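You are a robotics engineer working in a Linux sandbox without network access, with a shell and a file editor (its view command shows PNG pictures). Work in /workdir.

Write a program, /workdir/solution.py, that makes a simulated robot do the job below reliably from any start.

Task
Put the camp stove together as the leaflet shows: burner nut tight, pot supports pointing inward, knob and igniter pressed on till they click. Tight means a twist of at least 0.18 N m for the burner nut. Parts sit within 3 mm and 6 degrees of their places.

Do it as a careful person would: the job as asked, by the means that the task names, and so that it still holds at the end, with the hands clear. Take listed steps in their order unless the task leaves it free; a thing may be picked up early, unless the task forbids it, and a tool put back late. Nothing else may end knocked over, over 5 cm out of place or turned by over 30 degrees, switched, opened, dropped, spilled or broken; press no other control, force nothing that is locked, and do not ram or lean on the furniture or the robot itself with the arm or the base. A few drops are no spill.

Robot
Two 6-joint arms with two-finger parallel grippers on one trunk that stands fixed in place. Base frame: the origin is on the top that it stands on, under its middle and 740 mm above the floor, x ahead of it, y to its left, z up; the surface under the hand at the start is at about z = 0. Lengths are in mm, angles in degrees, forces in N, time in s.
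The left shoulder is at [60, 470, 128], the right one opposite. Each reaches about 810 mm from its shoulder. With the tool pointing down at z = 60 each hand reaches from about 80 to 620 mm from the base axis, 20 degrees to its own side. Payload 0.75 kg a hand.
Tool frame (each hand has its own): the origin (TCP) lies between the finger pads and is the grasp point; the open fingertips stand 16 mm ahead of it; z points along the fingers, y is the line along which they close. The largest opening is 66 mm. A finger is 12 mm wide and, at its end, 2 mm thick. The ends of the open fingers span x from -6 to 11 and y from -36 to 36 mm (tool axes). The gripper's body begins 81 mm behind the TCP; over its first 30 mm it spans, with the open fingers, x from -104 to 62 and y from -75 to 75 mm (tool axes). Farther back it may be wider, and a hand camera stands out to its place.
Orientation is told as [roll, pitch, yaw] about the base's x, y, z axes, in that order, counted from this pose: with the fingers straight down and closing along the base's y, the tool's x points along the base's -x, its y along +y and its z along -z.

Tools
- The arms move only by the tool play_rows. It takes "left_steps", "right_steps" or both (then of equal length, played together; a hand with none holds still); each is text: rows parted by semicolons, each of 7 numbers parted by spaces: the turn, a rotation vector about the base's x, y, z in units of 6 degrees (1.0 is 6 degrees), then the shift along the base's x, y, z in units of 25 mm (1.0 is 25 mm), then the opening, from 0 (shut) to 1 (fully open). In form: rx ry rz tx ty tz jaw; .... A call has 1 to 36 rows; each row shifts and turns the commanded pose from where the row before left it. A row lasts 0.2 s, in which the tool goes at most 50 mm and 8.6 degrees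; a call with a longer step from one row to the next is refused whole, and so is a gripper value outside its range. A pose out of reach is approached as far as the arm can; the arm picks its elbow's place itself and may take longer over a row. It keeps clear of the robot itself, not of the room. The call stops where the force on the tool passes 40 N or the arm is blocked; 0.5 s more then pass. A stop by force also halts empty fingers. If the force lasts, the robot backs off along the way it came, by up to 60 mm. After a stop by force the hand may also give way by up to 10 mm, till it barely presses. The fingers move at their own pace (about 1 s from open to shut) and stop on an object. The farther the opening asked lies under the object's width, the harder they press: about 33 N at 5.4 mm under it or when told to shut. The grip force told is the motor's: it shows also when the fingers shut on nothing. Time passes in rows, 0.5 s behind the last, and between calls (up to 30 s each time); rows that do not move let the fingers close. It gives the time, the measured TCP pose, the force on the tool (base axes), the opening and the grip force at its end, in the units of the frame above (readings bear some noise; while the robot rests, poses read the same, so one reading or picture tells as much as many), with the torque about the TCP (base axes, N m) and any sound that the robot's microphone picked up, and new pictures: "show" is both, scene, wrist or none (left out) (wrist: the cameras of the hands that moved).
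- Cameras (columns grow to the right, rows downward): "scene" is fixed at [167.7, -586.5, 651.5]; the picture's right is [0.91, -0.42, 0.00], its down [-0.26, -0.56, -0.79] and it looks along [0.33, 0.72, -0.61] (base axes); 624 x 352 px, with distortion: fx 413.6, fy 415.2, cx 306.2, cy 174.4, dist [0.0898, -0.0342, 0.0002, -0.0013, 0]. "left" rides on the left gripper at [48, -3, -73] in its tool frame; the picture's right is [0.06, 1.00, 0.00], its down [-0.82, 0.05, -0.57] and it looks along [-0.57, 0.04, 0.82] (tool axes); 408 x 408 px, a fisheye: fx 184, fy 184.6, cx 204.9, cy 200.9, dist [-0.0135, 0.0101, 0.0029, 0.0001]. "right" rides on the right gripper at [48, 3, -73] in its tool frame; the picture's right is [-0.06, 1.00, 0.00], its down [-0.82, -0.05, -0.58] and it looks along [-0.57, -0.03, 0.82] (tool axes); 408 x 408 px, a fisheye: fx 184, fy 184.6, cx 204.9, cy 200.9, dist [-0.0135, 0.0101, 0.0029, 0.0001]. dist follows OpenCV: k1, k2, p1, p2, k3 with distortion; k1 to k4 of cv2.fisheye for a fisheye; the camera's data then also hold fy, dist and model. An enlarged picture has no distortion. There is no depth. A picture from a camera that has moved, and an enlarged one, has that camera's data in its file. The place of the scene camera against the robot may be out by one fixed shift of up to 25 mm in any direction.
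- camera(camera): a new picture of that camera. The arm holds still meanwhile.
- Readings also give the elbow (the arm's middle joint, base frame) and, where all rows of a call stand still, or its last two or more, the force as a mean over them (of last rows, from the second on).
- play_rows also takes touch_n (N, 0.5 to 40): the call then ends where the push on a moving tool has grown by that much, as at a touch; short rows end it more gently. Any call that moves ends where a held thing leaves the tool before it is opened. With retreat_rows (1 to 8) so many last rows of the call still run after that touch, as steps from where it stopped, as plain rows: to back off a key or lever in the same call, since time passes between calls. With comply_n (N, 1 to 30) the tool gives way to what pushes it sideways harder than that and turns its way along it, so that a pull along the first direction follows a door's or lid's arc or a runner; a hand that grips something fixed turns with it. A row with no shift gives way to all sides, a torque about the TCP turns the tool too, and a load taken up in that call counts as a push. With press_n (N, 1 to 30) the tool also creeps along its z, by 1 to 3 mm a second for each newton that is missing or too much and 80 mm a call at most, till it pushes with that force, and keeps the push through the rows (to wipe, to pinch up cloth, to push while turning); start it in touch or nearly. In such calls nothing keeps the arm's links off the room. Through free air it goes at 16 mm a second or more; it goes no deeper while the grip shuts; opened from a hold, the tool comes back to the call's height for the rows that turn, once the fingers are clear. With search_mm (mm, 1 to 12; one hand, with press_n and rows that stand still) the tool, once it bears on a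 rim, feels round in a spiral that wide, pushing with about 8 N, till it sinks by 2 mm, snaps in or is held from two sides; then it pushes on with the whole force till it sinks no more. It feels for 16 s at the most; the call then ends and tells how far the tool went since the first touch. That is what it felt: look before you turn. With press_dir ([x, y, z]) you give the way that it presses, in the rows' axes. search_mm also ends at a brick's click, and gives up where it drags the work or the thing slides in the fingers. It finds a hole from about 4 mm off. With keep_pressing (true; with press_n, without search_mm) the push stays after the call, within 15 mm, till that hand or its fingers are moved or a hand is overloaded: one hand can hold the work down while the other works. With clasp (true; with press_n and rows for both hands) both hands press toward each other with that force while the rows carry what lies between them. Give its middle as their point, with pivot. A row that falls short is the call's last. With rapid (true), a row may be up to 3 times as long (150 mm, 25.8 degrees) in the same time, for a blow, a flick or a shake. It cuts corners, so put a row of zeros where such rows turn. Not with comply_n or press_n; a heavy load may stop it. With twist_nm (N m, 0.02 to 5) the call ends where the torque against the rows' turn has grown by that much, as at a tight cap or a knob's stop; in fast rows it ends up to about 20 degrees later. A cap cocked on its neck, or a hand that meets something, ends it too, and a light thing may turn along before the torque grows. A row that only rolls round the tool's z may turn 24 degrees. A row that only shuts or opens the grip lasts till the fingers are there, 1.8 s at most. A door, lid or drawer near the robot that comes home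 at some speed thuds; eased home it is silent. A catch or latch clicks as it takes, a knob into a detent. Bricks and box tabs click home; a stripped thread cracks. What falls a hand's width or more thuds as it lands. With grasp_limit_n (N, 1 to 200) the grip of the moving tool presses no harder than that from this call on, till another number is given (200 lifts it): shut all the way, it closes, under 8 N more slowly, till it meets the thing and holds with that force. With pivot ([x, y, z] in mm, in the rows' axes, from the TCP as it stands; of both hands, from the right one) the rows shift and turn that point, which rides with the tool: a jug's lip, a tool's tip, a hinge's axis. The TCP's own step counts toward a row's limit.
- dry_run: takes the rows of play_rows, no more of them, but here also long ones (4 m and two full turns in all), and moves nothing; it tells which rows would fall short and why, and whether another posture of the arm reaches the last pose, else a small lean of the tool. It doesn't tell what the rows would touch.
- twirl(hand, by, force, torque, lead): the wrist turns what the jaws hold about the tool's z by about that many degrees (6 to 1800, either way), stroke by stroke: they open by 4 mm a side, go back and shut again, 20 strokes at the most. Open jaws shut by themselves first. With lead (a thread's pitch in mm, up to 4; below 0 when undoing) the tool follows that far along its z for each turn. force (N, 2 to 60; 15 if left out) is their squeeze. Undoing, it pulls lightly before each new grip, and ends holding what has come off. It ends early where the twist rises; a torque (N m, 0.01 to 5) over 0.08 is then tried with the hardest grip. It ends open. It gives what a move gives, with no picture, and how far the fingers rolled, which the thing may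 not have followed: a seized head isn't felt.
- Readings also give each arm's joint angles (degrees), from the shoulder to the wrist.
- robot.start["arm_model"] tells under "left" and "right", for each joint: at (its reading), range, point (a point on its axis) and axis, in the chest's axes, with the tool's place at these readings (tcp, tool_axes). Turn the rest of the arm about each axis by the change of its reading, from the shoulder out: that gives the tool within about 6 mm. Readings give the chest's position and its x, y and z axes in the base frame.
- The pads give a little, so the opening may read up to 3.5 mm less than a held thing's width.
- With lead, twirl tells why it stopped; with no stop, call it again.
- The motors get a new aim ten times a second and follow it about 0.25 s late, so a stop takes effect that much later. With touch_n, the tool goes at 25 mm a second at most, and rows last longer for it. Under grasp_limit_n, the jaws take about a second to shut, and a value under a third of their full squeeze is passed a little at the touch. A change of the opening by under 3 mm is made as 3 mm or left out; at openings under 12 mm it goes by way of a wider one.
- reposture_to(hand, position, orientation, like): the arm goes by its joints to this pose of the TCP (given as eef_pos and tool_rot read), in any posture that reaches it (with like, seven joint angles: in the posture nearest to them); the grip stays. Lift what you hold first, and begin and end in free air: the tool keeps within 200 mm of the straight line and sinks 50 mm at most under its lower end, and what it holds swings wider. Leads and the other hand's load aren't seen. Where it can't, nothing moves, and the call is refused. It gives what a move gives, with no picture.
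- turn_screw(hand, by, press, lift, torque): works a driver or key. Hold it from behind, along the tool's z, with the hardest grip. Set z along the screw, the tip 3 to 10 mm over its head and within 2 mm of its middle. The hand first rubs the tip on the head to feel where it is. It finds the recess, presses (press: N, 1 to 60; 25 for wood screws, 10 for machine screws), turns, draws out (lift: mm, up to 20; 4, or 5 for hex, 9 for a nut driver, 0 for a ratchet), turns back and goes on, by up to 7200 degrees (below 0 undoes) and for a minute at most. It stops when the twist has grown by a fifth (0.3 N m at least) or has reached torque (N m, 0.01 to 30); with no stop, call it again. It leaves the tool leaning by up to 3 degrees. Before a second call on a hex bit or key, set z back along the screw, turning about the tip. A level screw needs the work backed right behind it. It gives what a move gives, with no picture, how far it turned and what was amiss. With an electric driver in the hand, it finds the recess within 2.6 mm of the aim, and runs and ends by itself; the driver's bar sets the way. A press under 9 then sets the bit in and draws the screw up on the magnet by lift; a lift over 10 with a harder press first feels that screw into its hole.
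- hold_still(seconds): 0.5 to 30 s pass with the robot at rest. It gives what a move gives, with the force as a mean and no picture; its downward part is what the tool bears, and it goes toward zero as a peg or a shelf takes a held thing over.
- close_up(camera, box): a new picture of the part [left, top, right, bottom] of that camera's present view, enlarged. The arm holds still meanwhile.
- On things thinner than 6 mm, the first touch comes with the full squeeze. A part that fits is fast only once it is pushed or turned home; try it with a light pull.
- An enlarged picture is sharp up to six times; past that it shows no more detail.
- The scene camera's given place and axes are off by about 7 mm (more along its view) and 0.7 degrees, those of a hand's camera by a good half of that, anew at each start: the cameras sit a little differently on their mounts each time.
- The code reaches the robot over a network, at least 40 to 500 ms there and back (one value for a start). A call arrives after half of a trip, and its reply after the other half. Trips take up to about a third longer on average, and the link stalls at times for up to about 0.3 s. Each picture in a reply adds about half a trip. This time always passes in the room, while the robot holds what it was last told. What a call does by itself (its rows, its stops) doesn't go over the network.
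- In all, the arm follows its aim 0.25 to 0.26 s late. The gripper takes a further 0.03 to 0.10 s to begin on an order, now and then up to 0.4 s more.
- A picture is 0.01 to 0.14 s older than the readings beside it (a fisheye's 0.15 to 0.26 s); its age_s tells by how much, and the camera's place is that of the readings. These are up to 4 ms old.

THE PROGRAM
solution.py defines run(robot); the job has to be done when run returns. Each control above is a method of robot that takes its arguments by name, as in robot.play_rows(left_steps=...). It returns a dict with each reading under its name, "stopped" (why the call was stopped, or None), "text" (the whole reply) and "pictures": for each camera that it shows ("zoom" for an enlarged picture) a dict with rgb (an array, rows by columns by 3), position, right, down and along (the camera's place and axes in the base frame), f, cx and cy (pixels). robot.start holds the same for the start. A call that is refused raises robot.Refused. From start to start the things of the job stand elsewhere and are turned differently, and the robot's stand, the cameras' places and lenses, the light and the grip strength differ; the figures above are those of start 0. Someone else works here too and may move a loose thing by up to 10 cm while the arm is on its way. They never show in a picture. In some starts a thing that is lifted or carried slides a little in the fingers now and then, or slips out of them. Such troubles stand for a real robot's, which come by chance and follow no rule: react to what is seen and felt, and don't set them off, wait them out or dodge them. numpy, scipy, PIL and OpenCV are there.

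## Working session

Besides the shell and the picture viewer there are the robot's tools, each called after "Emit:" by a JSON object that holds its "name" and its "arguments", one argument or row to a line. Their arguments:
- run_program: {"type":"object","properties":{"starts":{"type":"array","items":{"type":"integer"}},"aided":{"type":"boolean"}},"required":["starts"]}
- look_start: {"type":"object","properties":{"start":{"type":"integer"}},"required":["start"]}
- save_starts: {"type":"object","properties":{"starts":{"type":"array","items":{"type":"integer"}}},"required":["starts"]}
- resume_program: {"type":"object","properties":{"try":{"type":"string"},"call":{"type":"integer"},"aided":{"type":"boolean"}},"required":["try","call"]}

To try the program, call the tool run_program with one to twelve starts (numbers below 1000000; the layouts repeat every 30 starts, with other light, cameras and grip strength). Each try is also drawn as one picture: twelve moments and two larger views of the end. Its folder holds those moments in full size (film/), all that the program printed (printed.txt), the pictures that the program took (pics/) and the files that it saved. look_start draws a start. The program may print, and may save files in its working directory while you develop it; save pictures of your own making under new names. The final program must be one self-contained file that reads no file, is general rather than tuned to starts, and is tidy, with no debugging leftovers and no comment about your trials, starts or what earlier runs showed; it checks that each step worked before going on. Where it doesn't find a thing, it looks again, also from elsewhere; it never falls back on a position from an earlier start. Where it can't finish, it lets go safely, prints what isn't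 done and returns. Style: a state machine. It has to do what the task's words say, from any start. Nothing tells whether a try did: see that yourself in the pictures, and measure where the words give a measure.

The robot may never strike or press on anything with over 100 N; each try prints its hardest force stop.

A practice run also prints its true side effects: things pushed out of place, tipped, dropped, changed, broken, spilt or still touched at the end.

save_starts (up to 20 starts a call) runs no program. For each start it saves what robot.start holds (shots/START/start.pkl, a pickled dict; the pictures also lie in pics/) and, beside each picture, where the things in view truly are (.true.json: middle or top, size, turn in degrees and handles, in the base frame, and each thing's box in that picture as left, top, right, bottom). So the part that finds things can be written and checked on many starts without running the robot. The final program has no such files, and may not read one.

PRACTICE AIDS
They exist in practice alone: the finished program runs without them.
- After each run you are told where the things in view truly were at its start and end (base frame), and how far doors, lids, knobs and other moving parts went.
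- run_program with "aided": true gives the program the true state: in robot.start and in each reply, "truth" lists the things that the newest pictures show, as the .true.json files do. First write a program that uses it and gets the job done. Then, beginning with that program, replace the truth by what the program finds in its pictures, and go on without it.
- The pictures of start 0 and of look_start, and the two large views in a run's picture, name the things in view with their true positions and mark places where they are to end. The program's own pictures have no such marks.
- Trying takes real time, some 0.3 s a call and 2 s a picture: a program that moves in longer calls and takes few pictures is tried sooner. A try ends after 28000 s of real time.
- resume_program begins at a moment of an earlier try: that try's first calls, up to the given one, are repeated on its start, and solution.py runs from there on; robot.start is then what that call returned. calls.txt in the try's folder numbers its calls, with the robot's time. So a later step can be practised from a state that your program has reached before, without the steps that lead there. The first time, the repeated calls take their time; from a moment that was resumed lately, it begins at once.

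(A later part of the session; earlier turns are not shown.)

```bash
cd /workdir && cat src/70_job.py
```

```text
# ----------------------------------------------------------------- the job

TIGHT = 0.27            # N m: the twist that is asked for, and a margin for the wrist's friction
MOST_ATTEMPTS = 16      # plans for one step
MOST_ROUNDS = 5         # searches of the whole table for one thing
MOST_STROKES = 14       # of the wrist on the nut
MOST_TAPS = 24          # on a seat's mouth, with a new look after every third

# Places for looking over the table: x, y toward the arm's own side, and tilt.
LOOKOUTS = [(230, 110, -10), (340, 110, 0), (400, 110, 20), (400, 320, 20), (340, 320, 0), (230, 320, -10)]
# How they are varied from one round to the next: x, y, z and yaw.
ROUNDS = [(0, 0, 250, 0), (-50, -70, 215, 0), (-20, 70, 230, -35), (-60, 0, 280, 35), (0, -40, 190, -20)]
# Views of the stove that show an arm's errors: how much nearer, how far round, z, yaw and tilt.
CALIBRATION_VIEWS = [(110, 0, 230, 0, 0), (0, 0, 170, 0, 0), (130, 0, 150, 0, 20),
                     (0, -3, 150, 110, 0), (0, 3, 150, -110, 0)]


class State(Enum):
    PREPARE = auto()
    PLAN = auto()
    SURVEY = auto()
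    CALIBRATE = auto()
    GRIP = auto()
    LIFT = auto()
    APPROACH = auto()
    ALIGN = auto()
    TAP = auto()
    LOWER = auto()
    SET_DOWN = auto()
    DRAG = auto()
    RUN_DOWN = auto()
    REWIND = auto()
    TIGHTEN = auto()
    CLICK = auto()
    PRESS = auto()
    CHECK = auto()
    RECOVER = auto()
    FINISH = auto()
    DONE = auto()


class Job:
    """The state machine. Each state is a method of its name that gives the next state or raises Trouble."""

    def __init__(self, robot):
        self.link = Link(robot)
        self.arms = [Arm(self.link, side) for side in ("left", "right")]
        self.scene = Scene()
        self.planner = Planner(self.scene, self.arms)
        self.arm = self.arms[0]     # the one at work; the other one is parked
        self.prepared = self.calibrated = self.inspected = False
        self.move = None
        self.work = None            # the state that follows the grip
        self.goal = None            # the held part's pose on its seat, as the arm at work sees it
        self.drift = np.zeros(3)    # how far the hand tends to stray on its way down to the seat
        self.attempts = self.rounds = self.checks = self.taps = self.strokes = self.pulls = 0

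    def run(self):
        state = State.PREPARE
        while state is not State.DONE:
            try:
                state = getattr(self, state.name.lower())()
            except (Trouble, ValueError) as trouble:
                print(f"{state.name.lower()}: {trouble}")
                state = {State.RECOVER: State.PLAN, State.FINISH: State.DONE}.get(state, State.RECOVER)
        undone = [part.shape.name for part in self.scene.parts if not part.home]
        print(f"Not done: {', '.join(undone)}." if undone else "The stove is put together.")

    # What several states share

    def park(self, arm, ahead=0):
        point = np.array([280 + ahead, 430 * arm.sign, 230])
        arm.follow(self.planner.route(arm, shift(*point) @ pointing_down(arm.azimuth(point))), rest=3)

    def travel(self, arm, pose):
        if arm is not self.arm:
            self.park(self.arm)
            self.arm = arm
        arm.follow(self.planner.route(arm, pose), rest=3)

    def hover(self, arm, pose):
        """Goes to the height for travel over a pose."""
        self.travel(arm, self.planner.ascent(arm, pose)[-1])

    def close_in(self):
        """Brings the open fingers just over the move's piece, looking from above and from close by; gives its pose."""
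        piece, stance = self.move.piece, self.move.take
        stance.arm.jaw = OPENING
        self.hover(stance.arm, stance.tool)
        pose = self.scene.locate(self.arm, piece, 14, swivel=8)
        self.arm.jaw = self.move.opening
        self.travel(self.arm, shift(z=piece.shape.bite + 9) @ pose @ stance.spin @ inverse(stance.grip.held))
        return self.scene.locate(self.arm, piece, 4, swivel=3)

    def holds(self, piece):
        width = span(piece.shape, inverse(self.arm.pose) @ piece.pose)
        return max(width - 4.5, 2.0) < self.arm.width < width + 2

    def let_go(self):
        self.arm.relax()
        self.arm.set_jaw(self.move.opening)
        self.hover(self.arm, self.arm.pose)

    def raised(self, height):
        """The tool's pose with the held part at this height over its seat."""
        return self.goal @ shift(z=height) @ inverse(self.move.piece.place)

    def held_height(self):
        """How far the held part is above its seat."""
        part = self.move.piece
        if not self.holds(part):
            raise Trouble(f"the {part.shape.name} slipped out")
        return origin(inverse(self.goal) @ part.pose)[2]

    def see_held(self, reach):
        if not self.holds(self.move.piece) or not self.scene.see_in_hand(self.arm, self.move.piece, reach):
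            raise Trouble(f"the {self.move.piece.shape.name} is not made out in the fingers")

    @staticmethod
    def vantage(arm, point, nearer, aside, height, yaw, tilt):
        """A pose for looking at a point of the table, well short of where the leaflet may stand."""
        distance = np.clip(length((point - arm.shoulder)[:2]) - nearer, 190, 530)
        outward = about_y(-max(distance - 460, 0) / 3.5)     # a leaning hand reaches farther
        pose = (standing(*arm.shoulder[:2], arm.azimuth(point) + aside) @ shift(distance, 0, height)
                @ outward @ pointing_down(yaw, tilt))
        pose[0, 3] = min(pose[0, 3], 400)
        return pose

    def lookouts(self, wanted):
        """Arms and their poses for a search: first where the wanted things were last, then all over the table."""
        for piece in wanted:
            if piece.place is not None:
                point = origin(piece.pose)
                arm = min(self.arms, key=lambda arm: length(point - arm.shoulder) + 120 * (arm is not self.arm))
                yield arm, self.vantage(arm, point, *CALIBRATION_VIEWS[0])
        dx, dy, z, yaw = ROUNDS[self.rounds % len(ROUNDS)]
        for arm in sorted(self.arms, key=lambda arm: arm is not self.arm):
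            for x, y, tilt in LOOKOUTS:
                yield arm, shift(x + dx, (y + dy) * arm.sign, z) @ pointing_down(yaw * arm.sign, tilt)

    # The states

    def prepare(self):
        """Parks the arms and finds out where their cameras sit."""
        for arm in self.arms:
            arm.jaw = OPENING
            self.park(arm, ahead=(0, 70, -70)[self.attempts % 3])
        for arm in self.arms:
            arm.find_fingers()
        self.prepared = True
        return State.PLAN

    def plan(self):
        """Decides what comes next."""
        scene = self.scene
        self.move = self.goal = None
        self.attempts += 1
        if self.attempts > MOST_ATTEMPTS or self.rounds >= MOST_ROUNDS:
            return State.FINISH
        if not self.prepared:
            return State.PREPARE
        if not self.calibrated:
            return State.SURVEY if scene.stove.lost else State.CALIBRATE
        if scene.due() is None and not self.inspected:
            self.inspected = True
            for part in scene.parts[scene.parts.index(scene.nut):-1]:
                part.home = False
        part = scene.due()
        if part is None:
            return State.FINISH
        needed = [scene.stove, part] + [scene.block] * (part.carrier is scene.block)
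        if any(piece in needed or self.rounds < 2 for piece in scene.missing()):
            return State.SURVEY
        if part.seat and part.seat.clicks:
            part.firm |= self.link.clicked
        if part.firm:
            return State.CHECK
        self.move = self.planner.next_move(part)
        if self.move is None:
            if part.loose:
                part.lose()
            raise Trouble(f"no hand can bring the {part.shape.name} home")
        if self.move.put is None:
            if part.seat.clicks:
                return State.CLICK
            self.work = State.RUN_DOWN if part is scene.nut else State.PRESS
        elif self.move.piece is scene.stove or self.move.piece.seat:
            self.work = State.DRAG
        else:
            self.work = State.LIFT
        self.taps = self.strokes = self.pulls = 0
        self.drift = np.zeros(3)
        return State.LIFT if self.move.piece.held else State.GRIP

    def survey(self):
        """Looks over the table for what is missing; before the calibration, for the stove alone."""
        scene = self.scene

        def wanted():
            return [piece for piece in scene.missing() if self.calibrated or piece is scene.stove]

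        views = []
        for arm, pose in self.lookouts(wanted()):
            if arm.slack(pose) > 0:
                self.travel(arm, pose)
                views.append(arm.look())
                for piece in wanted():
                    if piece.lost:
                        scene.seek(views[-1], piece)
            if not wanted() and not (self.calibrated and scene.leaflet.lost):
                break
        if self.calibrated and scene.leaflet.lost:
            scene.find_leaflet(views)
        self.rounds = self.rounds + 1 if wanted() else 0
        return State.PLAN

    def calibrate(self):
        """Shows each camera the stove from several sides, to learn where its arm truly is."""
        stove = self.scene.stove
        calibration = Calibration(self.arms, stove.pose)
        for arm in self.arms:
            sightings = 0
            for numbers in CALIBRATION_VIEWS:
                self.travel(arm, self.vantage(arm, origin(stove.pose), *numbers))
                spotted = None if sightings else self.scene.spot_stove(arm.look(), calibration.place[2:])
                view, match = self.scene.sight_stove(arm, stove.pose if spotted is None else spotted)
                if match.share > STOVE.least_share:
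                    sightings += 1
                    calibration.add(view, match)
                stove.ride(None, standing(*calibration.place))
            if sightings < len(CALIBRATION_VIEWS) - 1 or calibration.misfit > 8:
                stove.lose()
                raise Trouble("the stove is not where it was")
        self.calibrated = True
        return State.PLAN

    def grip(self):
        """Takes hold of the move's piece."""
        piece, stance = self.move.piece, self.move.take
        arm, hold = stance.arm, stance.spin @ inverse(stance.grip.held)
        pose = self.close_in()
        arm.glide(pose @ hold, step=5, rest=2)
        self.shut_on(piece, pose @ hold)
        if self.work is State.LIFT:
            held = inverse(arm.pose) @ pose @ stance.spin
            held[1, 3] -= carry(held, origin(inverse(stance.grip.held) @ FINGERTIPS))[1]
            piece.ride(arm, arm.pose @ held)
        return self.work

    def shut_on(self, piece, tool):
        self.arm.settle(tool, across=0.8)
        self.arm.set_jaw(0)
        if not self.holds(piece):
            raise Trouble(f"the fingers did not shut on the {piece.shape.name}")

    def lift(self):
        """Lifts the part, slowly at first, and sees how it sits in the fingers."""
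        arm, part = self.move.take.arm, self.move.piece
        if arm is self.arm and origin(part.pose)[2] < 40:
            arm.glide(shift(z=24) @ arm.pose, step=4, rest=0)
        self.hover(arm, arm.pose)
        if self.move.seat or not part.misses:
            self.see_held(5)
        return State.APPROACH if self.move.seat else State.SET_DOWN

    def aim_at_seat(self, stove):
        self.goal = stove @ self.move.seat.pose @ self.move.put.spin

    def approach(self):
        """Carries the part over its seat."""
        scene, entry = self.scene, self.move.seat.entry
        self.link.clicked = False
        self.aim_at_seat(scene.stove.pose)
        self.hover(self.arm, self.raised(entry + 4))
        self.aim_at_seat(scene.locate(self.arm, scene.stove, 12, swivel=6))
        self.see_held(3)
        self.travel(self.arm, self.raised(entry + 9))
        return State.ALIGN

    def align(self):
        """Looks at the seat and the held part from close by."""
        self.aim_at_seat(self.scene.locate(self.arm, self.scene.stove, 4, swivel=0))
        self.see_held(3)
        return State.TAP

    def tap(self):
        """Lowers the part gently into the seat's mouth; where it meets the rim instead, it is raised again."""
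        arm, part, seat = self.arm, self.move.piece, self.move.seat
        if self.taps >= MOST_TAPS:
            raise Trouble(f"the {part.shape.name} does not go in")
        # Later taps spread out, mostly along the camera's view, in which it judges worst.
        spread = 0.45 * np.sqrt(max(self.taps - 3, 0)) * about_z(137.5 * self.taps)[:3, 0] * (1.6, 0.5, 0)
        target = self.goal[:3, :3] @ spread
        self.taps += 1
        aside, inside = shift(*target - self.drift), max(seat.entry - 3.5, seat.perch + 1.8)
        arm.settle(aside @ self.raised(seat.entry + 3.5), part.place, across=0.7, height=2.0)
        height = np.inf
        for depth in (3, 7, 11):
            arm.glide(aside @ self.raised(max(seat.entry - depth, seat.perch - 1)), step=2.5, rest=2, touching=True)
            before, height = height, self.held_height()
            if height < inside:
                return State.LOWER
            if before - height < 0.8 or (height > seat.entry - 1.2 and arm.push > 4.5):
                break
        self.drift = 0.9 * self.drift + (0.35, 0.35, 0) * (origin(part.pose) - origin(self.goal) - target)
        arm.glide(shift(*target - self.drift) @ self.raised(seat.entry + 4), step=3, rest=2)
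        return State.TAP if self.taps % 3 else State.ALIGN

    def lower(self):
        """Lets the part down onto its seat in stages. If it sticks, or slides in the fingers, it is drawn off."""
        arm, part, seat = self.arm, self.move.piece, self.move.seat
        before, height = np.inf, self.held_height()
        while seat.perch + 2 < height < before - 3:
            stage = arm.line(self.raised(height), self.raised(max(height - 11, seat.perch - 1)), 5)
            arm.follow(stage, rest=2, touching=True)
            before, height = height, self.held_height()
        for force in (3, 8):
            arm.press(self.raised(max(seat.perch - 1, self.held_height() - 3)), part.place, force)
            if self.held_height() < seat.perch + 2:
                break
        hand_height = self.held_height()
        self.scene.see_in_hand(arm, part, 3)
        if self.held_height() > min(seat.entry - 1.8, seat.perch + 5):
            arm.relax()
            arm.glide(shift(z=seat.entry + 9 - min(hand_height, self.held_height())) @ arm.pose, step=3, rest=2)
            self.taps += 3
            return State.ALIGN
        part.put_on(self.scene.stove, seat, seat.perch)
        part.firm = not seat.perch
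        self.let_go()
        return State.PLAN

    def set_down(self):
        """Puts the part down on a free place of the table."""
        arm, part = self.arm, self.move.piece
        target = self.move.put.tool @ self.move.take.grip.held
        tool = target @ inverse(part.place)
        self.travel(arm, shift(z=14) @ tool)
        arm.glide(shift(z=-2) @ tool, step=3, rest=2, touching=True)
        arm.press(shift(z=-2) @ tool, part.place, 2)
        part.ride(None, target @ inverse(self.move.put.spin))
        self.let_go()
        return State.PLAN

    def drag(self):
        """Slides the stove over the table, holding it by its post or nut."""
        arm, stove = self.arm, self.scene.stove
        start, way = arm.pose, origin(self.move.put.tool) - origin(self.move.take.tool)
        path = arm.line(start, shift(*way) @ start, 8)
        arm.follow([joints + arm.strain(joints, FINGERTIPS, 2 * unit(way)) for joints in path], rest=3, touching=True)
        stove.slide_to(shift(*origin(arm.pose) - origin(start)) @ stove.pose)
        stove.lose()    # it swivels as it is pulled, and has to be found anew
        self.let_go()
        return State.PLAN

    def run_down(self):
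        """One stroke of the wrist on the nut; it ends early where the nut comes to bear."""
        arm, nut = self.arm, self.scene.nut
        arm.press(arm.pose, FINGERTIPS, 5)
        bears = arm.roll(WIND, 10 if nut.clearance < 2.2 else 18, twist_nm=0.08)["stopped"]
        self.work = State.TIGHTEN if bears else State.RUN_DOWN
        return State.REWIND

    def rewind(self):
        """Opens, turns the wrist back and takes the nut anew."""
        arm, nut = self.arm, self.scene.nut
        self.strokes += 1
        if self.strokes > MOST_STROKES:
            raise Trouble("the burner nut does not get tight")
        arm.relax()
        arm.set_jaw(self.move.opening)
        arm.roll(-WIND, 22)
        self.scene.locate(arm, self.scene.stove, 4, swivel=27 if nut.clearance < 3 else 9)
        centre = origin(self.scene.locate(arm, nut, 3, swivel=0, carrier_too=False))
        self.goal = standing(*centre[:2], bearing(-arm.pose[:3, 0]), centre[2])
        self.shut_on(nut, self.goal @ inverse((PULL_GRIP if self.work is State.TIGHTEN else SPIN_GRIP).held))
        return self.work

    def tighten(self):
        """Pulls the nut tight by the wrist's torque. The hand bears down so that the stove does not turn along."""
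        arm, nut = self.arm, self.scene.nut
        arm.press(arm.pose, FINGERTIPS, min(11 + 2 * self.pulls, 17))
        self.pulls += 1
        farthest = arm.joints[5] + 32
        while arm.twist < TIGHT and arm.aim[5] < farthest:
            arm.roll(arm.aim[5] + np.clip((TIGHT - arm.twist) / 0.02, 2, 5))
        clear_of_disc = origin(inverse(self.goal) @ arm.pose @ FINGERTIPS)[2] > 1.3
        nut.firm = arm.twist >= TIGHT and clear_of_disc
        if not nut.firm:
            self.work = State.TIGHTEN if arm.twist > TIGHT / 2 else State.RUN_DOWN
            return State.REWIND
        self.let_go()
        self.scene.locate(arm, self.scene.stove, 6, swivel=27)
        return State.PLAN

    def click(self):
        """Pushes a part home with the shut fingertips, harder and harder till it clicks."""
        part, stance = self.move.piece, self.move.take
        arm = stance.arm
        top = self.close_in() @ stance.spin @ poking(part.shape.height, stance.grip.tilt)
        arm.set_jaw(0)
        arm.settle(shift(z=4) @ top, across=0.8, height=2.0)
        arm.glide(shift(z=-1) @ top, step=2.5, rest=2, touching=True)
        for force in (6, 12, 17, 22, 26, 30):
            sunk = origin(arm.pose)[2] - origin(top)[2]
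            if self.link.clicked or sunk < -6 or arm.press(shift(z=sunk - 1) @ top, FINGERTIPS, force)["stopped"]:
                break
        arm.relax()
        self.hover(arm, arm.pose)
        if not self.link.clicked:
            raise Trouble(f"the {part.shape.name} did not click")
        return State.PLAN

    def press(self):
        """Eases down a part that sits too high on its seat."""
        for force in (6, 10):
            self.arm.press(shift(z=-1) @ self.arm.pose, FINGERTIPS, force)
        self.move.piece.firm = True
        self.let_go()
        return State.PLAN

    def check(self):
        """Looks whether the part that is due sits as it should."""
        part = self.scene.due()
        viewpoints = self.planner.viewpoints(part, self.arm)
        if not viewpoints:
            raise Trouble(f"no camera gets near the {part.shape.name}")
        arm, tool = viewpoints[3 * self.checks % len(viewpoints)]
        self.checks += 1
        arm.jaw = OPENING
        self.hover(arm, tool)
        stove = self.scene.locate(arm, self.scene.stove, 8, swivel=6)
        miss = inverse(stove @ part.seat.pose) @ self.scene.locate_on(arm, part, stove)
        # Its top is seen best; the play in its seat lets a tall part lean a little.
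        aside = length(carry(miss, (0, 0, part.shape.height))[:2]) - 0.04 * part.shape.height
        if aside > 2.3 or origin(miss)[2] > 2.8 or lean(miss) > 5:
            part.firm = part.seat.clicks    # what has clicked can only be looked at again
            raise Trouble(f"the {part.shape.name} does not sit right")
        part.home = True
        self.attempts = self.checks = 0
        return State.PLAN

    def recover(self):
        """Finds out what the hand still holds. A part that is in its seat is left there."""
        arm, move, scene = self.arm, self.move, self.scene
        if move:
            self.planner.failures.append(move.put if move.piece.carrier is arm else move.take)
        for part in scene.riders(arm):
            place = None if self.goal is None else origin(inverse(self.goal) @ part.pose)
            if place is not None and length(place[:2]) < 4 and place[2] < move.seat.entry - 3:
                part.put_on(scene.stove, move.seat, move.seat.perch)
            elif not self.holds(part):
                part.lose()
        arm.relax()
        if not scene.riders(arm) and arm.jaw == 0:
            arm.set_jaw(move.opening if move else OPENING)
        arm.glide(self.planner.ascent(arm, arm.pose)[1], step=6, rest=0)
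        self.hover(arm, arm.pose)
        return State.PLAN

    def finish(self):
        """Puts down what is still held and takes the hands clear."""
        for arm in self.arms:
            for part in self.scene.riders(arm):
                self.hover(arm, arm.pose)
                self.move = self.planner.relay(part)
                if self.move:
                    self.set_down()
        self.park(self.arm)
        return State.DONE


def run(robot):
    Job(robot).run()
```

```bash
cd /workdir && grep -E "layout|^   \(|no move|fail|Trace" t/ps_a.txt | paste - - | head -20; cat dev/x4.py; cat dev/hooks.py; cat build.py
```

```text
layout 0 [471.7  90.2]	   (2, np.float64(1.9), 27)
layout 1 [348.2 -93.2]	   (2, np.float64(1.1), 22)
layout 2 [181.   39.2]	   (0, np.float64(3.1), 14)
layout 3 [186.1  88.4]	   (1, np.float64(1.3), 16)
layout 4 [198.2 138.3]	   (2, np.float64(4.7), 25)
layout 5 [ 430. -100.]	   (2, np.float64(1.4), 21)
layout 6 [343.  -21.6]	   (1, np.float64(3.5), 26)
layout 7 [328.9 -95.6]	   (1, np.float64(1.4), 22)
layout 8 [ 380.2 -131. ]	   (2, np.float64(1.6), 25)
layout 9 [313.9 -10.6]	   (1, np.float64(3.7), 20)
layout 10 [301.  -56.2]	   (1, np.float64(3.3), 22)
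layout 11 [330.   0.]	   (1, np.float64(3.3), 41)
layout 12 [431.6 -77. ]	   (3, np.float64(1.4), 24)
layout 13 [458.1 -14.9]	   (2, np.float64(1.6), 20)
layout 14 [232.  101.7]	   (3, np.float64(2.7), 22)


def STOP(job):
    return job.scene.parts[2].home


# ---- dev hooks
import pickle as _pickle, os as _os, time as _time, traceback as _tb, builtins as _b
np.set_printoptions(precision=1, suppress=True, linewidth=220)
DBG = {'n': 0, 'draw': _os.environ.get('DRAW'), 'robot': None, 'out': None, 'job': None, 'from': int(_os.environ.get('FROM', 0))}
class Recorder:
    def __init__(s, robot):
        s._r = robot; s.start = robot.start; s.Refused = robot.Refused; s.log = []; s.truth = {}; s.t = 0; s.snaps = {}; s.base = 0
        if SNAP:
            import base64, zlib
            first, s.snap, s.base = _pickle.loads(zlib.decompress(base64.b64decode(SNAP)))
            s.start = {**first, **robot.start, 'pictures': first['pictures'], 'arm_model': first['arm_model'], 'chest position': first['chest position']}
        s._see(robot.start)
    def _see(s, r):
        for t in r.get('truth') or []:
            if t['name'] != 'pot support':
                o = s.truth.get(t['name'])
                if o and t['name'] not in ('leaflet',) and (length(np.subtract(o['centre'], t['centre'])) > 3 or abs(wrap(o['yaw'] - t['yaw'])) > 3 or abs(o['tilt'] - t['tilt']) > 3):
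                    say('      truth', t['name'], t['centre'], t['yaw'], t['tilt'])
                s.truth[t['name']] = t
        s.t = r.get('time_s', s.t)
    def __getattr__(s, name):
        def f(**k):
            try: r = getattr(s._r, name)(**k)
            except s.Refused as e:
                s.log.append((name, k, ('refused', str(e)))); raise
            q = dict(r)
            q['pictures'] = {c: dict(p, rgb=cv2.imencode('.png', p['rgb'])[1]) for c, p in (r.get('pictures') or {}).items()} if not _os.environ.get('REPLAY') else {}
            s.log.append((name, k, q)); s._see(r)
            extra = [l for l in r['text'].split('\n') if not l.startswith(('left_', 'right_', 'chest', 'time_s', 'stops so far')) and 'joints allow' not in l] if name not in ('camera', 'close_up') else []
            if extra or r['stopped']: say('   <%s>' % name, r['stopped'], ' | '.join(extra)[:400])
            return r
        return f
def say(*a):
    r = DBG['robot']; _b.print('[%d %.0fs]' % (r.base + len(r.log), r.t) if r else '', *[round(float(x), 2) if isinstance(x, (float, np.floating)) else x for x in a], file=DBG['out'], flush=True)
def print(*a):
    r = DBG['robot']; _b.print('[%d]' % (r.base + len(r.log)), *a)
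    if DBG['out']: say('!!!', *a)
def rd(a): r = a.link.readings; return 'F', np.array(r[a.side + '_force']), 'tw %.3f' % a.twist, 'w', r[a.side + '_width']
_NAMES = {}
_match = View.match
def _dmatch(self, expected, edges_from, reach, doubt, turns=((0, 0, 0),), blockers=None):
    m = _match(self, expected, edges_from, reach, doubt, turns, blockers)
    DBG['last'] = (self, expected, edges_from, reach, doubt, turns, blockers, m)
    if not (reach[0] == 12 and reach[1] == 1.5): DBG['narrow'] = m.share
    name = getattr(getattr(edges_from, '__self__', None), 'name', 'fingers')
    if not (reach[0] == 12 and reach[1] == 1.5) or m.share > DBG['narrow'] + .06: say('    see', name, '%.2f %d' % (m.share, m.found), 'at', origin(m.pose), 'off', to_vector(inverse(expected) @ m.pose))
    n = DBG['robot'].base + len(DBG['robot'].log) if DBG['robot'] else 0
    if DBG['draw'] and n >= DBG['from']:
        im = cv2.resize(self.picture['rgb'], None, fx=2, fy=2, interpolation=cv2.INTER_CUBIC)
        for pose, col in ((expected, (0, 0, 255)), (m.pose, (255, 0, 255))):
            e = edges_from(self.eye_in(pose))
            if blockers is not None: e = e[self.shows(pose, e[:, :3], blockers)]
            for u in self.pixels(pose, e[:, :3]):
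                if np.abs(u).max() < 3000: cv2.circle(im, tuple(int(round(x)) for x in (u + .5) * 2 - .5), 1 if col[0] == 0 else 2, col, -1)
        cv2.putText(im, '%d %s %.2f %d' % (n, name, m.share, m.found), (8, 36), 0, 1.1, (255, 255, 0), 2)
        _os.makedirs(DBG['draw'], exist_ok=True); DBG['n'] += 1
        cv2.imwrite('%s/%04d_%03d.jpg' % (DBG['draw'], n, DBG['n']), im[..., ::-1])
    return m
View.match = _dmatch
_seek = View.seek
def _dseek(self, colour, *a, **k):
    s, p = _seek(self, colour, *a, **k)
    if s > .25: say('    seek', colour.name, s, origin(p)[:2], round(bearing(p[:3, 0])))
    return s, p
View.seek = _dseek
def _show(st): return '%s t%d %s q%s c%.1f' % (st.arm.side, st.grip.tilt, origin(st.tool).round(), st.arm.joints_for(st.tool)[2:].round(), st.cost) if st else '-'
def _state(name):
    f = getattr(Job, name)
    def g(self):
        DBG['job'] = self
        if name != 'plan': say(name.upper())
        else: DBG['robot'].snaps.setdefault(DBG['robot'].base + len(DBG['robot'].log), take_snapshot(self))
        if name == 'plan' and globals().get('STOP') and STOP(self): say('STOPPED by dev'); return State.DONE
        r = f(self)
        if name == 'plan' and self.move: say('PLAN', 'CLICK' if r is State.CLICK else self.work.name, self.move.piece.shape.name, 'seat' if self.move.seat else 'table', _show(self.move.take), '->', _show(self.move.put))
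        if name == 'survey': say('  missing', [p.shape.name for p in self.scene.missing()], 'leaflet', None if self.scene.leaflet.lost else origin(self.scene.leaflet.pose))
        return r
    setattr(Job, name, g)
for _s in State:
    if _s is not State.DONE: _state(_s.name.lower())
def _after(cls, name, tell):
    f = getattr(cls, name)
    def g(self, *a, **k):
        r = f(self, *a, **k); tell(self, r, *a, **k); return r
    setattr(cls, name, g)
def _rel(a):
    j = DBG['job']; m = j.move
    if m and m.seat and m.piece.carrier is a and j.goal is not None: return to_vector(inverse(j.goal) @ m.piece.pose)
    return origin(inverse(j.scene.stove.pose) @ a.pose @ FINGERTIPS)
_after(Calibration, 'add', lambda s, r, v, m: say('   cal %.1f' % s.misfit, s.errors[s.arms.index(v.arm)], s.place))
_after(Arm, 'settle', lambda s, r, pose, point=FINGERTIPS, **k: say('   settle', origin(s.pose @ point) - origin(pose @ point)))
_after(Arm, 'set_jaw', lambda s, r, w: say('   jaw', w, *rd(s)) if w == 0 else None)
_after(Arm, 'press', lambda s, r, pose, point, force, **k: say('   press', force, _rel(s), *rd(s)))
_after(Arm, 'roll', lambda s, r, angle, *a, **k: say('   roll %.0f at %.1f' % (angle, s.joints[5]), _rel(s), *rd(s)) if s.jaw == 0 else None)
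_after(Arm, 'follow', lambda s, r, path, rest=1, touching=False, **k: say('   touch', _rel(s), *rd(s)) if touching else None)
_run = run
def _resume(rec):
    job = DBG['job'] = Job(rec); put_snapshot(job, rec.snap); job.prepare = job.plan
    if globals().get('experiment'): experiment(job)
    else: job.run()
if SNAP: _run = _resume
def run(robot):
    rec = DBG['robot'] = Recorder(robot); t0 = _time.process_time()
    if not _os.environ.get('REPLAY'): DBG['out'] = open('say.txt', 'w')
    try: _run(rec)
    except Exception:
        if _os.environ.get('REPLAY'): raise
        print(_tb.format_exc())
    finally:
        _b.print('cpu %.0f s, %d calls' % (_time.process_time() - t0, len(rec.log)))
        if not _os.environ.get('REPLAY'): 
            _pickle.dump(dict(start=rec.start, log=rec.log, base=rec.base), open('log.pkl', 'wb')); _pickle.dump(rec.snaps, open('snaps.pkl', 'wb'))
import sys,glob,os,pickle,base64,zlib,numpy as np
# build.py final | [SNAP=run:call] build.py dev [extra files]
parts=[open(f).read() for f in sorted(glob.glob('src/*.py'))]
if sys.argv[1]=='dev':
    snap='None'
    if os.environ.get('SNAP'):
        run,call=os.environ['SNAP'].split(':'); d=pickle.load(open('runs/%s/log.pkl'%run,'rb')); start=dict(d['start']); start.pop('truth',None)
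        start['pictures']={c:dict(p,rgb=np.zeros((408,408,3),np.uint8)) for c,p in start['pictures'].items()}
        s=pickle.load(open('runs/%s/snaps.pkl'%run,'rb'))[int(call)]
        snap=repr(base64.b64encode(zlib.compress(pickle.dumps((start,s,int(call))))).decode())
    parts+=['\n\nSNAP = %s\n'%snap,open('dev/snapshot.py').read()]+[open(f).read() for f in sys.argv[2:]]+[open('dev/hooks.py').read()]
open('solution.py','w').write(''.join(parts).rstrip()+'\n')
compile(open('solution.py').read(),'solution.py','exec')
```

Emit:
{"name": "resume_program", "arguments": {
  "try": "028_start99",
  "call": 92,
  "aided": true
}}

```text
start 99: the program ran to its end; ended at 411 s after 135 calls; force stops 0; side effects: none; picture: runs/031_start99/film.png
truly, at the start (base frame, mm): camp stove base middle [291.0, -13.0, 43.0], turned -84.0 degrees; brass air collar middle [459.0, 19.0, 9.0], turned 74.0 degrees; wind guard middle [178.0, 244.0, 7.0], turned 178.0 degrees; copper burner head middle [84.0, 149.0, 12.0], turned -90.0 degrees; flame disc middle [437.0, 254.0, 5.0], turned 47.0 degrees; pot support middle [246.0, -210.0, 43.0], turned 103.0 degrees; pot support middle [261.0, -276.0, 43.0], turned -77.0 degrees; pot support middle [309.0, -196.0, 43.0], turned 103.0 degrees; pot support middle [324.0, -262.0, 43.0], turned -77.0 degrees; burner nut middle [457.0, -83.0, 6.0], turned 164.0 degrees; red gas knob middle [301.0, 289.0, 10.0], turned 94.0 degrees; push igniter middle [463.0, -144.0, 10.0], turned 122.0 degrees; slotted wooden block middle [316.0, -229.0, 10.0], turned -77.0 degrees; leaflet middle [629.0, -19.0, 133.0], turned -92.0 degrees
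truly, at the end (base frame, mm): camp stove base middle [291.0, -13.0, 43.0], turned -84.0 degrees; brass air collar middle [314.0, -11.0, 31.0], turned -116.0 degrees; wind guard middle [314.0, -11.0, 47.0], turned -175.0 degrees; copper burner head middle [314.0, -11.0, 55.0], turned -60.0 degrees; flame disc middle [437.0, 254.0, 5.0], turned 47.0 degrees; pot support middle [246.0, -210.0, 43.0], turned 103.0 degrees; pot support middle [261.0, -276.0, 43.0], turned -77.0 degrees; pot support middle [309.0, -196.0, 43.0], turned 103.0 degrees; pot support middle [324.0, -262.0, 43.0], turned -77.0 degrees; burner nut middle [457.0, -83.0, 6.0], turned 164.0 degrees; red gas knob middle [301.0, 289.0, 10.0], turned 94.0 degrees; push igniter middle [463.0, -144.0, 10.0], turned 122.0 degrees; slotted wooden block middle [316.0, -229.0, 10.0], turned -77.0 degrees; leaflet middle [629.0, -19.0, 133.0], turned -92.0 degrees; spare gas cartridge middle [650.0, -520.0, 51.0], turned -69.0 degrees
[104] lift: the left arm was held up (stopped in row 5 (left hand): the held thing left the tool; the commanded pose is now the measured one)
[227] Not done: flame disc, burner nut, pot support, pot support, pot support, pot support, igniter, gas knob.
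cpu 40 s, 135 calls
```

```bash
cd /workdir && cut -c1-170 runs/031_start99/say.txt | head -150
```

```text
[92 156s] SURVEY
[94 158s]     seek BRASS 0.97 [423.2  47.1] 0
[95 158s]     see air collar 0.42 42 at [425.2  47.1  -5.8] off [ 0.6  0.1  0.   2.1 -0.  -5.8]
[95 158s]     see burner nut 0.36 34 at [428.4  42.2  -6.6] off [ 0.7  0.3 -0.   5.2 -5.  -6.6]
[95 158s]     see air collar 0.33 29 at [418.   50.2  13.8] off [10.  -0.2 -0.  -1.8  3.1  3.8]
[95 158s]     see air collar 0.54 44 at [417.1  38.    8.8] off [11.5 -0.7  0.   3.2 -2.2 -1.8]
[95 158s]     see air collar 0.31 31 at [425.9  34.6   7.7] off [-8.4 -0.1 -0.   4.3 -2.8 -3.6]
[95 158s]     see air collar 0.72 73 at [431.7  37.5   7.2] off [10.4 -0.9 -0.   4.8  0.8 -3.8]
[95 158s]     see air collar 0.31 31 at [437.4  46.    8.6] off [10.   0.4 -0.   3.4  1.1 -5.3]
[95 158s]     see air collar 0.53 53 at [432.5  47.3   7.4] off [10.9  0.7 -0.   4.6  6.5  2.3]
[95 158s]     see air collar 0.38 34 at [423.8  51.8   5.9] off [-8.  -0.3  0.   6.1  0.7  4.3]
[95 158s]     see air collar 0.75 69 at [421.   52.5   8.2] off [ 9.3  0.4 -0.   3.8  2.2  3.7]
[95 158s]     see burner nut 0.31 26 at [421.5  47.4  11.6] off [2.6 0.2 0.  1.4 0.2 4.4]
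[95 158s]     see burner nut 0.38 36 at [420.8  39.8   9.7] off [-3.5  0.1  0.   3.3 -3.6 -0.9]
[95 158s]     see burner nut 0.34 33 at [422.6  40.5  11.8] off [11.5  0.3  0.   1.2  0.5 -0.6]
[95 158s]     see burner nut 0.51 49 at [426.1  43.   11.1] off [12.1 -0.2 -0.   1.9  0.9  1. ]
[95 158s]     see burner nut 0.37 35 at [431.5  46.8  11.1] off [ 2.7 -0.2 -0.   1.9  0.4 -2.4]
[95 158s]     see burner nut 0.38 26 at [428.4  49.7  13. ] off [ 6.1  0.1  0.  -0.   1.9  0.5]
[95 158s]     see burner nut 0.31 26 at [422.5  51.5  11.5] off [-7.4 -0.4 -0.   1.5 -0.6  1.7]
[95 158s]     see burner nut 0.50 43 at [420.2  52.2   8.2] off [12.1 -0.1  0.   4.8  1.4  0.3]
[95 158s]   missing [] leaflet [534. -16.   0.]
[95 158s] PLAN LIFT air collar table left t90 [429.  41.  23.] q[49. -3. 80.  9.] c0.0 -> left t90 [188. 116.  23.] q[111.  -3.  53.  54.] c0.0
[95 158s] GRIP
[97 171s]     see air collar 0.72 59 at [420.6  52.6   9.1] off [-0.9 -0.   0.   2.9 -0.2 -0.4]
[99 174s]     see air collar 0.66 54 at [420.2  52.8  10.3] off [ 0.3  0.4 -0.   1.7 -0.2 -0.3]
[101 178s]    settle [ 0.1  0.5 -0.9]
[102 180s]    jaw 0 F [-7.7  8.7  0.8] tw 0.001 w 23.0
[102 180s] LIFT
[103 180s]       truth brass air collar [433.0, 46.0, 34.0] 37.0 90
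[104 182s]       truth brass air collar [400.0, 89.0, 11.0] 47.0 90
[104 184s]    <play_rows> stopped in row 5 (left hand): the held thing left the tool; the commanded pose is now the measured one stopped in row 5 (left hand): the held th
[104 184s] !!! lift: the left arm was held up (stopped in row 5 (left hand): the held thing left the tool; the commanded pose is now the measured one)
[104 184s] RECOVER
[108 190s] SURVEY
[110 192s]     seek BRASS 0.95 [391.7  90.9] 0
[111 192s]     see air collar 0.43 43 at [394.6  89.9   0.2] off [-0.  -0.1  0.   2.9 -1.   0.2]
[111 192s]     see burner nut 0.37 35 at [393.5  93.6   9.5] off [ 0.1 -0.1  0.   1.8  2.7  9.5]
[111 192s]     see air collar 0.29 25 at [386.3  89.8  12.3] off [13.6  0.3 -0.  -0.3 -1.1  3.7]
[111 192s]     see air collar 0.50 35 at [391.6  84.2   8.6] off [-3.2  0.1 -0.   3.4 -4.6  4.3]
[111 192s]     see air collar 0.35 36 at [394.6  78.6  11.5] off [-10.6   0.3  -0.    0.5  -3.   -3.3]
[111 192s]     see air collar 0.73 73 at [402.   83.1   8.3] off [-1.8  0.  -0.   3.7 -1.8 -3.8]
[111 192s]     see air collar 0.27 27 at [404.5  90.9  11.1] off [10.2 -0.4 -0.   0.9 -0.  -3.9]
[111 192s]     see air collar 0.56 36 at [402.3  98.7  13.2] off [-2.  -0.1 -0.  -1.2  1.9 -4.1]
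[111 192s]     see air collar 0.31 27 at [391.8  96.    9.5] off [-10.7  -0.1  -0.    2.5   0.2   3.8]
[111 192s]     see air collar 0.75 69 at [389.   95.5   8.4] off [-0.9  0.3 -0.   3.6  1.4  3.8]
[111 192s]     see burner nut 0.35 28 at [390.7  88.   11.8] off [-13.6   0.3  -0.    1.2  -2.9   5.1]
[111 192s]     see burner nut 0.44 42 at [392.1  84.    6.6] off [-7.9  0.7 -0.   6.4 -5.2  1.4]
[111 192s]     see burner nut 0.38 36 at [393.5  84.1   9. ] off [10.6  0.9 -0.   4.  -1.8 -0.7]
[111 192s]     see burner nut 0.46 44 at [398.6  87.1   6.9] off [-2.4  0.3 -0.   6.1 -2.3 -1.5]
[111 192s]     see burner nut 0.33 32 at [401.1  91.   11.4] off [ 4.   0.1  0.   1.6 -0.1 -3.4]
[111 192s]     see burner nut 0.38 36 at [399.1  94.5  12.2] off [ 5.7  0.2  0.   0.8  2.7 -1.8]
[111 192s]     see burner nut 0.29 23 at [392.4  95.5  13.7] off [-2.9  0.3  0.  -0.7  0.7  1.3]
[111 192s]     see burner nut 0.43 35 at [389.3  96.2   8.9] off [-2.5 -0.5  0.   4.1  2.1  0.6]
[111 192s]   missing [] leaflet [534. -16.   0.]
[111 192s] PLAN LIFT air collar table left t90 [399.  86.  23.] q[72. -3. 69. -1.] c0.0 -> left t90 [194. 122.  23.] q[112.  -3.  53. -95.] c0.1
[111 192s] GRIP
[113 206s]     see air collar 0.74 61 at [388.2  95.8   8.5] off [-1.5  0.1  0.   3.5 -0.3 -0.7]
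[115 209s]     see air collar 0.62 51 at [387.8  96.   10.5] off [ 0.3  0.6  0.   1.5 -0.2 -0.5]
[117 213s]    settle [-0.3  0.7 -1. ]
[118 214s]    jaw 0 F [-5.7  7.1  0.3] tw 0.019 w 23.0
[118 214s] LIFT
[119 214s]       truth brass air collar [399.0, 89.0, 31.0] 49.0 90
[120 216s]       truth brass air collar [400.0, 88.0, 135.0] 49.0 90
[121 219s]     see air collar 0.74 46 at [388.3  94.4 134.4] off [ 0.   0.   0.  -0.   0.3  0.2]
[121 219s] SET_DOWN
[122 219s]       truth brass air collar [195.0, 116.0, 31.0] 117.0 89
[123 226s]       truth brass air collar [196.0, 117.0, 12.0] 118.0 89
[123 229s]    touch [-140.3 -103.2    4.2] F [ 0.8 -1.6  7.9] tw -0.080 w 23.0
[124 232s]    press 2 [-140.3 -103.1    4. ] F [ 1.3 -3.3  8.9] tw -0.020 w 23.0
[127 237s] PLAN LIFT air collar seat left t-45 [197. 124.  22.] q[113. -52.  66. 137.] c0.6 -> left t-45 [315.  -2.  39.] q[ 74. -52.  70. -68.] c0.9
[127 237s] GRIP
[129 246s]     see air collar 0.79 79 at [181.8 113.4   9.3] off [ 0.1  0.1  0.   2.7 -1.6 -1.4]
[131 249s]     see air collar 0.74 73 at [182.3 114.1  11. ] off [ 0.  -0.2  0.   1.   0.3  0.8]
[132 252s]    settle [-0.5  0.2 -0.3]
[133 254s]    jaw 0 F [ 0.7 -0.2  4.2] tw 0.010 w 22.9
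[133 254s] LIFT
[134 254s]       truth brass air collar [196.0, 117.0, 33.0] 120.0 90
[135 256s]       truth brass air collar [195.0, 118.0, 133.0] 120.0 90
[136 258s]     see air collar 0.91 59 at [181.7 116.  132.7] off [ 0.1 -0.3 -0.  -0.2  0.3  0.5]
[136 258s] APPROACH
[137 258s]       truth brass air collar [313.0, -11.0, 128.0] -117.0 1
[138 266s]     see stove base 0.96 124 at [307.6  -9.7   0.5] off [ 0.   0.1  0.2  0.1 -0.3  0.5]
[139 266s]     see air collar 0.97 63 at [306.8  -9.7 119. ] off [ 0.   0.1 -0.  -0.1  0.  -0.4]
[140 266s]       truth brass air collar [314.0, -12.0, 104.0] -116.0 0
[140 269s] ALIGN
[141 269s]     see stove base 0.96 142 at [307.5  -9.5   0.1] off [ 0.   0.2 -0.  -0.3 -0.1  0.1]
[142 269s]     see air collar 0.94 62 at [307.2 -10.5  94.4] off [ 0.  0.  0. -0. -0.  0.]
[142 269s] TAP
[143 269s]       truth brass air collar [313.0, -11.0, 98.0] -116.0 0
[143 271s]    settle [-0.6 -0.6  0.7]
[144 271s]       truth brass air collar [315.0, -10.0, 91.0] -115.0 0
[144 273s]    touch [-0.1 -0.1  0.2  0.8  0.2 59.8] F [ 0.4 -0.3  1.9] tw 0.018 w 22.9
[145 275s]    touch [-0.6  0.1 -0.1  0.3 -1.4 58.1] F [0.2 1.  2.2] tw -0.038 w 22.9
[145 275s] LOWER
[146 275s]       truth brass air collar [314.0, -10.0, 79.0] -116.0 0
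[146 276s]    touch [-0.4  0.1  0.1  0.5  0.4 48. ] F [ 0.7 -2.   3. ] tw 0.013 w 22.9
[147 276s]       truth brass air collar [314.0, -10.0, 69.0] -116.0 0
[147 278s]    touch [-0.2 -0.1  0.   0.5  0.  37.5] F [ 1.4 -1.3  1.8] tw -0.011 w 22.9
[148 278s]       truth brass air collar [314.0, -10.0, 59.0] -116.0 0
[148 280s]    touch [-0.3 -0.1 -0.1  0.1  0.3 27.2] F [ 1.7 -3.   2.3] tw -0.001 w 22.9
[149 280s]       truth brass air collar [314.0, -11.0, 49.0] -115.0 0
[149 282s]    touch [-0.3  0.3  0.2 -0.2  0.3 17.5] F [ 0.2 -2.1  2.3] tw -0.019 w 22.9
[150 282s]       truth brass air collar [314.0, -10.0, 39.0] -116.0 0
[150 283s]    touch [-0.2  0.2  0.1  0.   0.2  7.3] F [ 1.2 -2.5  2.5] tw -0.027 w 22.9
[151 283s]       truth brass air collar [314.0, -10.0, 31.0] -116.0 1
[151 285s]    touch [-0.6  0.1  0.   0.3  0.1  0.2] F [ 1.  -2.3  1.6] tw -0.018 w 22.9
[152 287s]    press 3 [-0.2 -0.3  0.3  0.4  0.1 -0.3] F [-0.3 -3.  11.7] tw 0.101 w 22.9
[153 287s]     see air collar 0.93 44 at [307.6  -8.7  21.4] off [ 0.2  0.2 -0.  -0.   0.   0. ]
[156 293s] CHECK
[159 301s]     see stove base 0.94 245 at [308.   -9.8   0.1] off [-0.   0.  -0.2  0.4  0.5  0.1]
[160 301s]     see air collar 0.73 42 at [309.5 -10.1  20.2] off [ 2.3 -1.4 -0.   0.4  1.4 -1.9]
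[160 301s] PLAN LIFT wind guard seat left t0 [176. 243.  19.] q[138.  -3.  45.   1.] c0.0 -> left t0 [310. -13.  59.] q[56. -3. 80. -5.] c0.0
[160 301s] GRIP
[162 308s]     see wind guard 0.81 141 at [173.8 246.4  -1.1] off [-0.3 -0.2  0.  -0.4  0.2 -1.1]
[164 311s]     see wind guard 0.88 153 at [173.7 247.   -0.6] off [-0.2 -0.1  0.  -0.1  0.6 -0.6]
[165 313s]    settle [-0.1  0.2 -0.5]
[166 315s]    jaw 0 F [ 3.3 -2.8  7. ] tw -0.030 w 56.2
[166 315s] LIFT
[167 315s]       truth wind guard [176.0, 245.0, 30.0] 178.0 0
[168 318s]       truth wind guard [176.0, 246.0, 127.0] 178.0 0
[169 320s]     see wind guard 0.79 115 at [171.8 248.5 119.1] off [-0.1 -0.2 -0.  -0.4  0.3 -0.1]
[169 320s] APPROACH
[170 320s]       truth wind guard [312.0, -12.0, 128.0] -177.0 1
[171 325s]     see stove base 0.95 176 at [308.  -10.2   0.3] off [ 0.   0.   0.   0.4 -0.   0.3]
[172 325s]     see wind guard 0.79 116 at [306.3 -11.3 121.3] off [ 0.1 -0.4  0.   0.1 -0.  -0.1]
[173 325s]       truth wind guard [314.0, -12.0, 102.0] -177.0 0
[173 329s] ALIGN
[174 329s]     see stove base 0.94 174 at [308.1  -9.8   0.5] off [ 0.  -0.  -0.  -0.4  0.1  0.5]
[175 329s]     see wind guard 0.78 113 at [308.5 -11.   95.7] off [ 0.   0.1  0.  -0.   0.   0. ]
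[175 329s] TAP
[176 329s]       truth wind guard [313.0, -10.0, 94.0] -177.0 1
[177 332s]       truth wind guard [315.0, -11.0, 100.0] -176.0 0
[178 333s]       truth wind guard [314.0, -12.0, 95.0] -177.0 0
[178 334s]    settle [ 0.5 -0.8 -0.6]
[179 334s]       truth wind guard [314.0, -10.0, 87.0] -177.0 1
[179 336s]    touch [-0.   0.1 -0.1 -0.6  0.4 39.4] F [  7.1 -13.8   0.9] tw 0.020 w 56.2
[179 336s] LOWER
[180 336s]       truth wind guard [314.0, -11.0, 73.0] -177.0 1
[180 338s]    touch [ 0.2  0.  -0.1 -0.3  0.6 25.8] F [-1.8  4.3  0.1] tw 0.020 w 56.2
[181 338s]       truth wind guard [314.0, -11.0, 63.0] -177.0 1
[181 339s]    touch [ 0.   0.  -0.1 -0.1 -0.  15.1] F [ 1.  -1.9  3.5] tw -0.000 w 56.2
[182 339s]       truth wind guard [314.0, -11.0, 51.0] -177.0 1
[182 341s]    touch [-0.1  0.   0.  -0.  -0.   3.9] F [ 1.6 -2.3  2.9] tw 0.040 w 56.2
[183 341s]       truth wind guard [314.0, -11.0, 47.0] -177.0 0
[183 342s]    touch [ 0.1 -0.2 -0.   0.   0.2 -1.1] F [ 2.2 -2.8  6.6] tw -0.041 w 56.2
[184 345s]    press 3 [ 0.1 -0.3 -0.1  0.1  0.1 -1.1] F [ 2.8 -5.5 11.2] tw -0.021 w 56.2
[185 345s]     see wind guard 0.80 105 at [308.  -10.4  39.4] off [ 0.1 -0.4  0.   0.1  0.  -0.1]
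[188 350s] CHECK
[190 352s]     see stove base 0.93 240 at [308.  -10.2   0.1] off [-0.1 -0.   0.   0.4 -0.1  0.1]
[191 352s]     see wind guard 0.86 150 at [308.3 -10.7  39.4] off [ 0.6 -0.6 -0.   0.5  0.2 -0.7]
```

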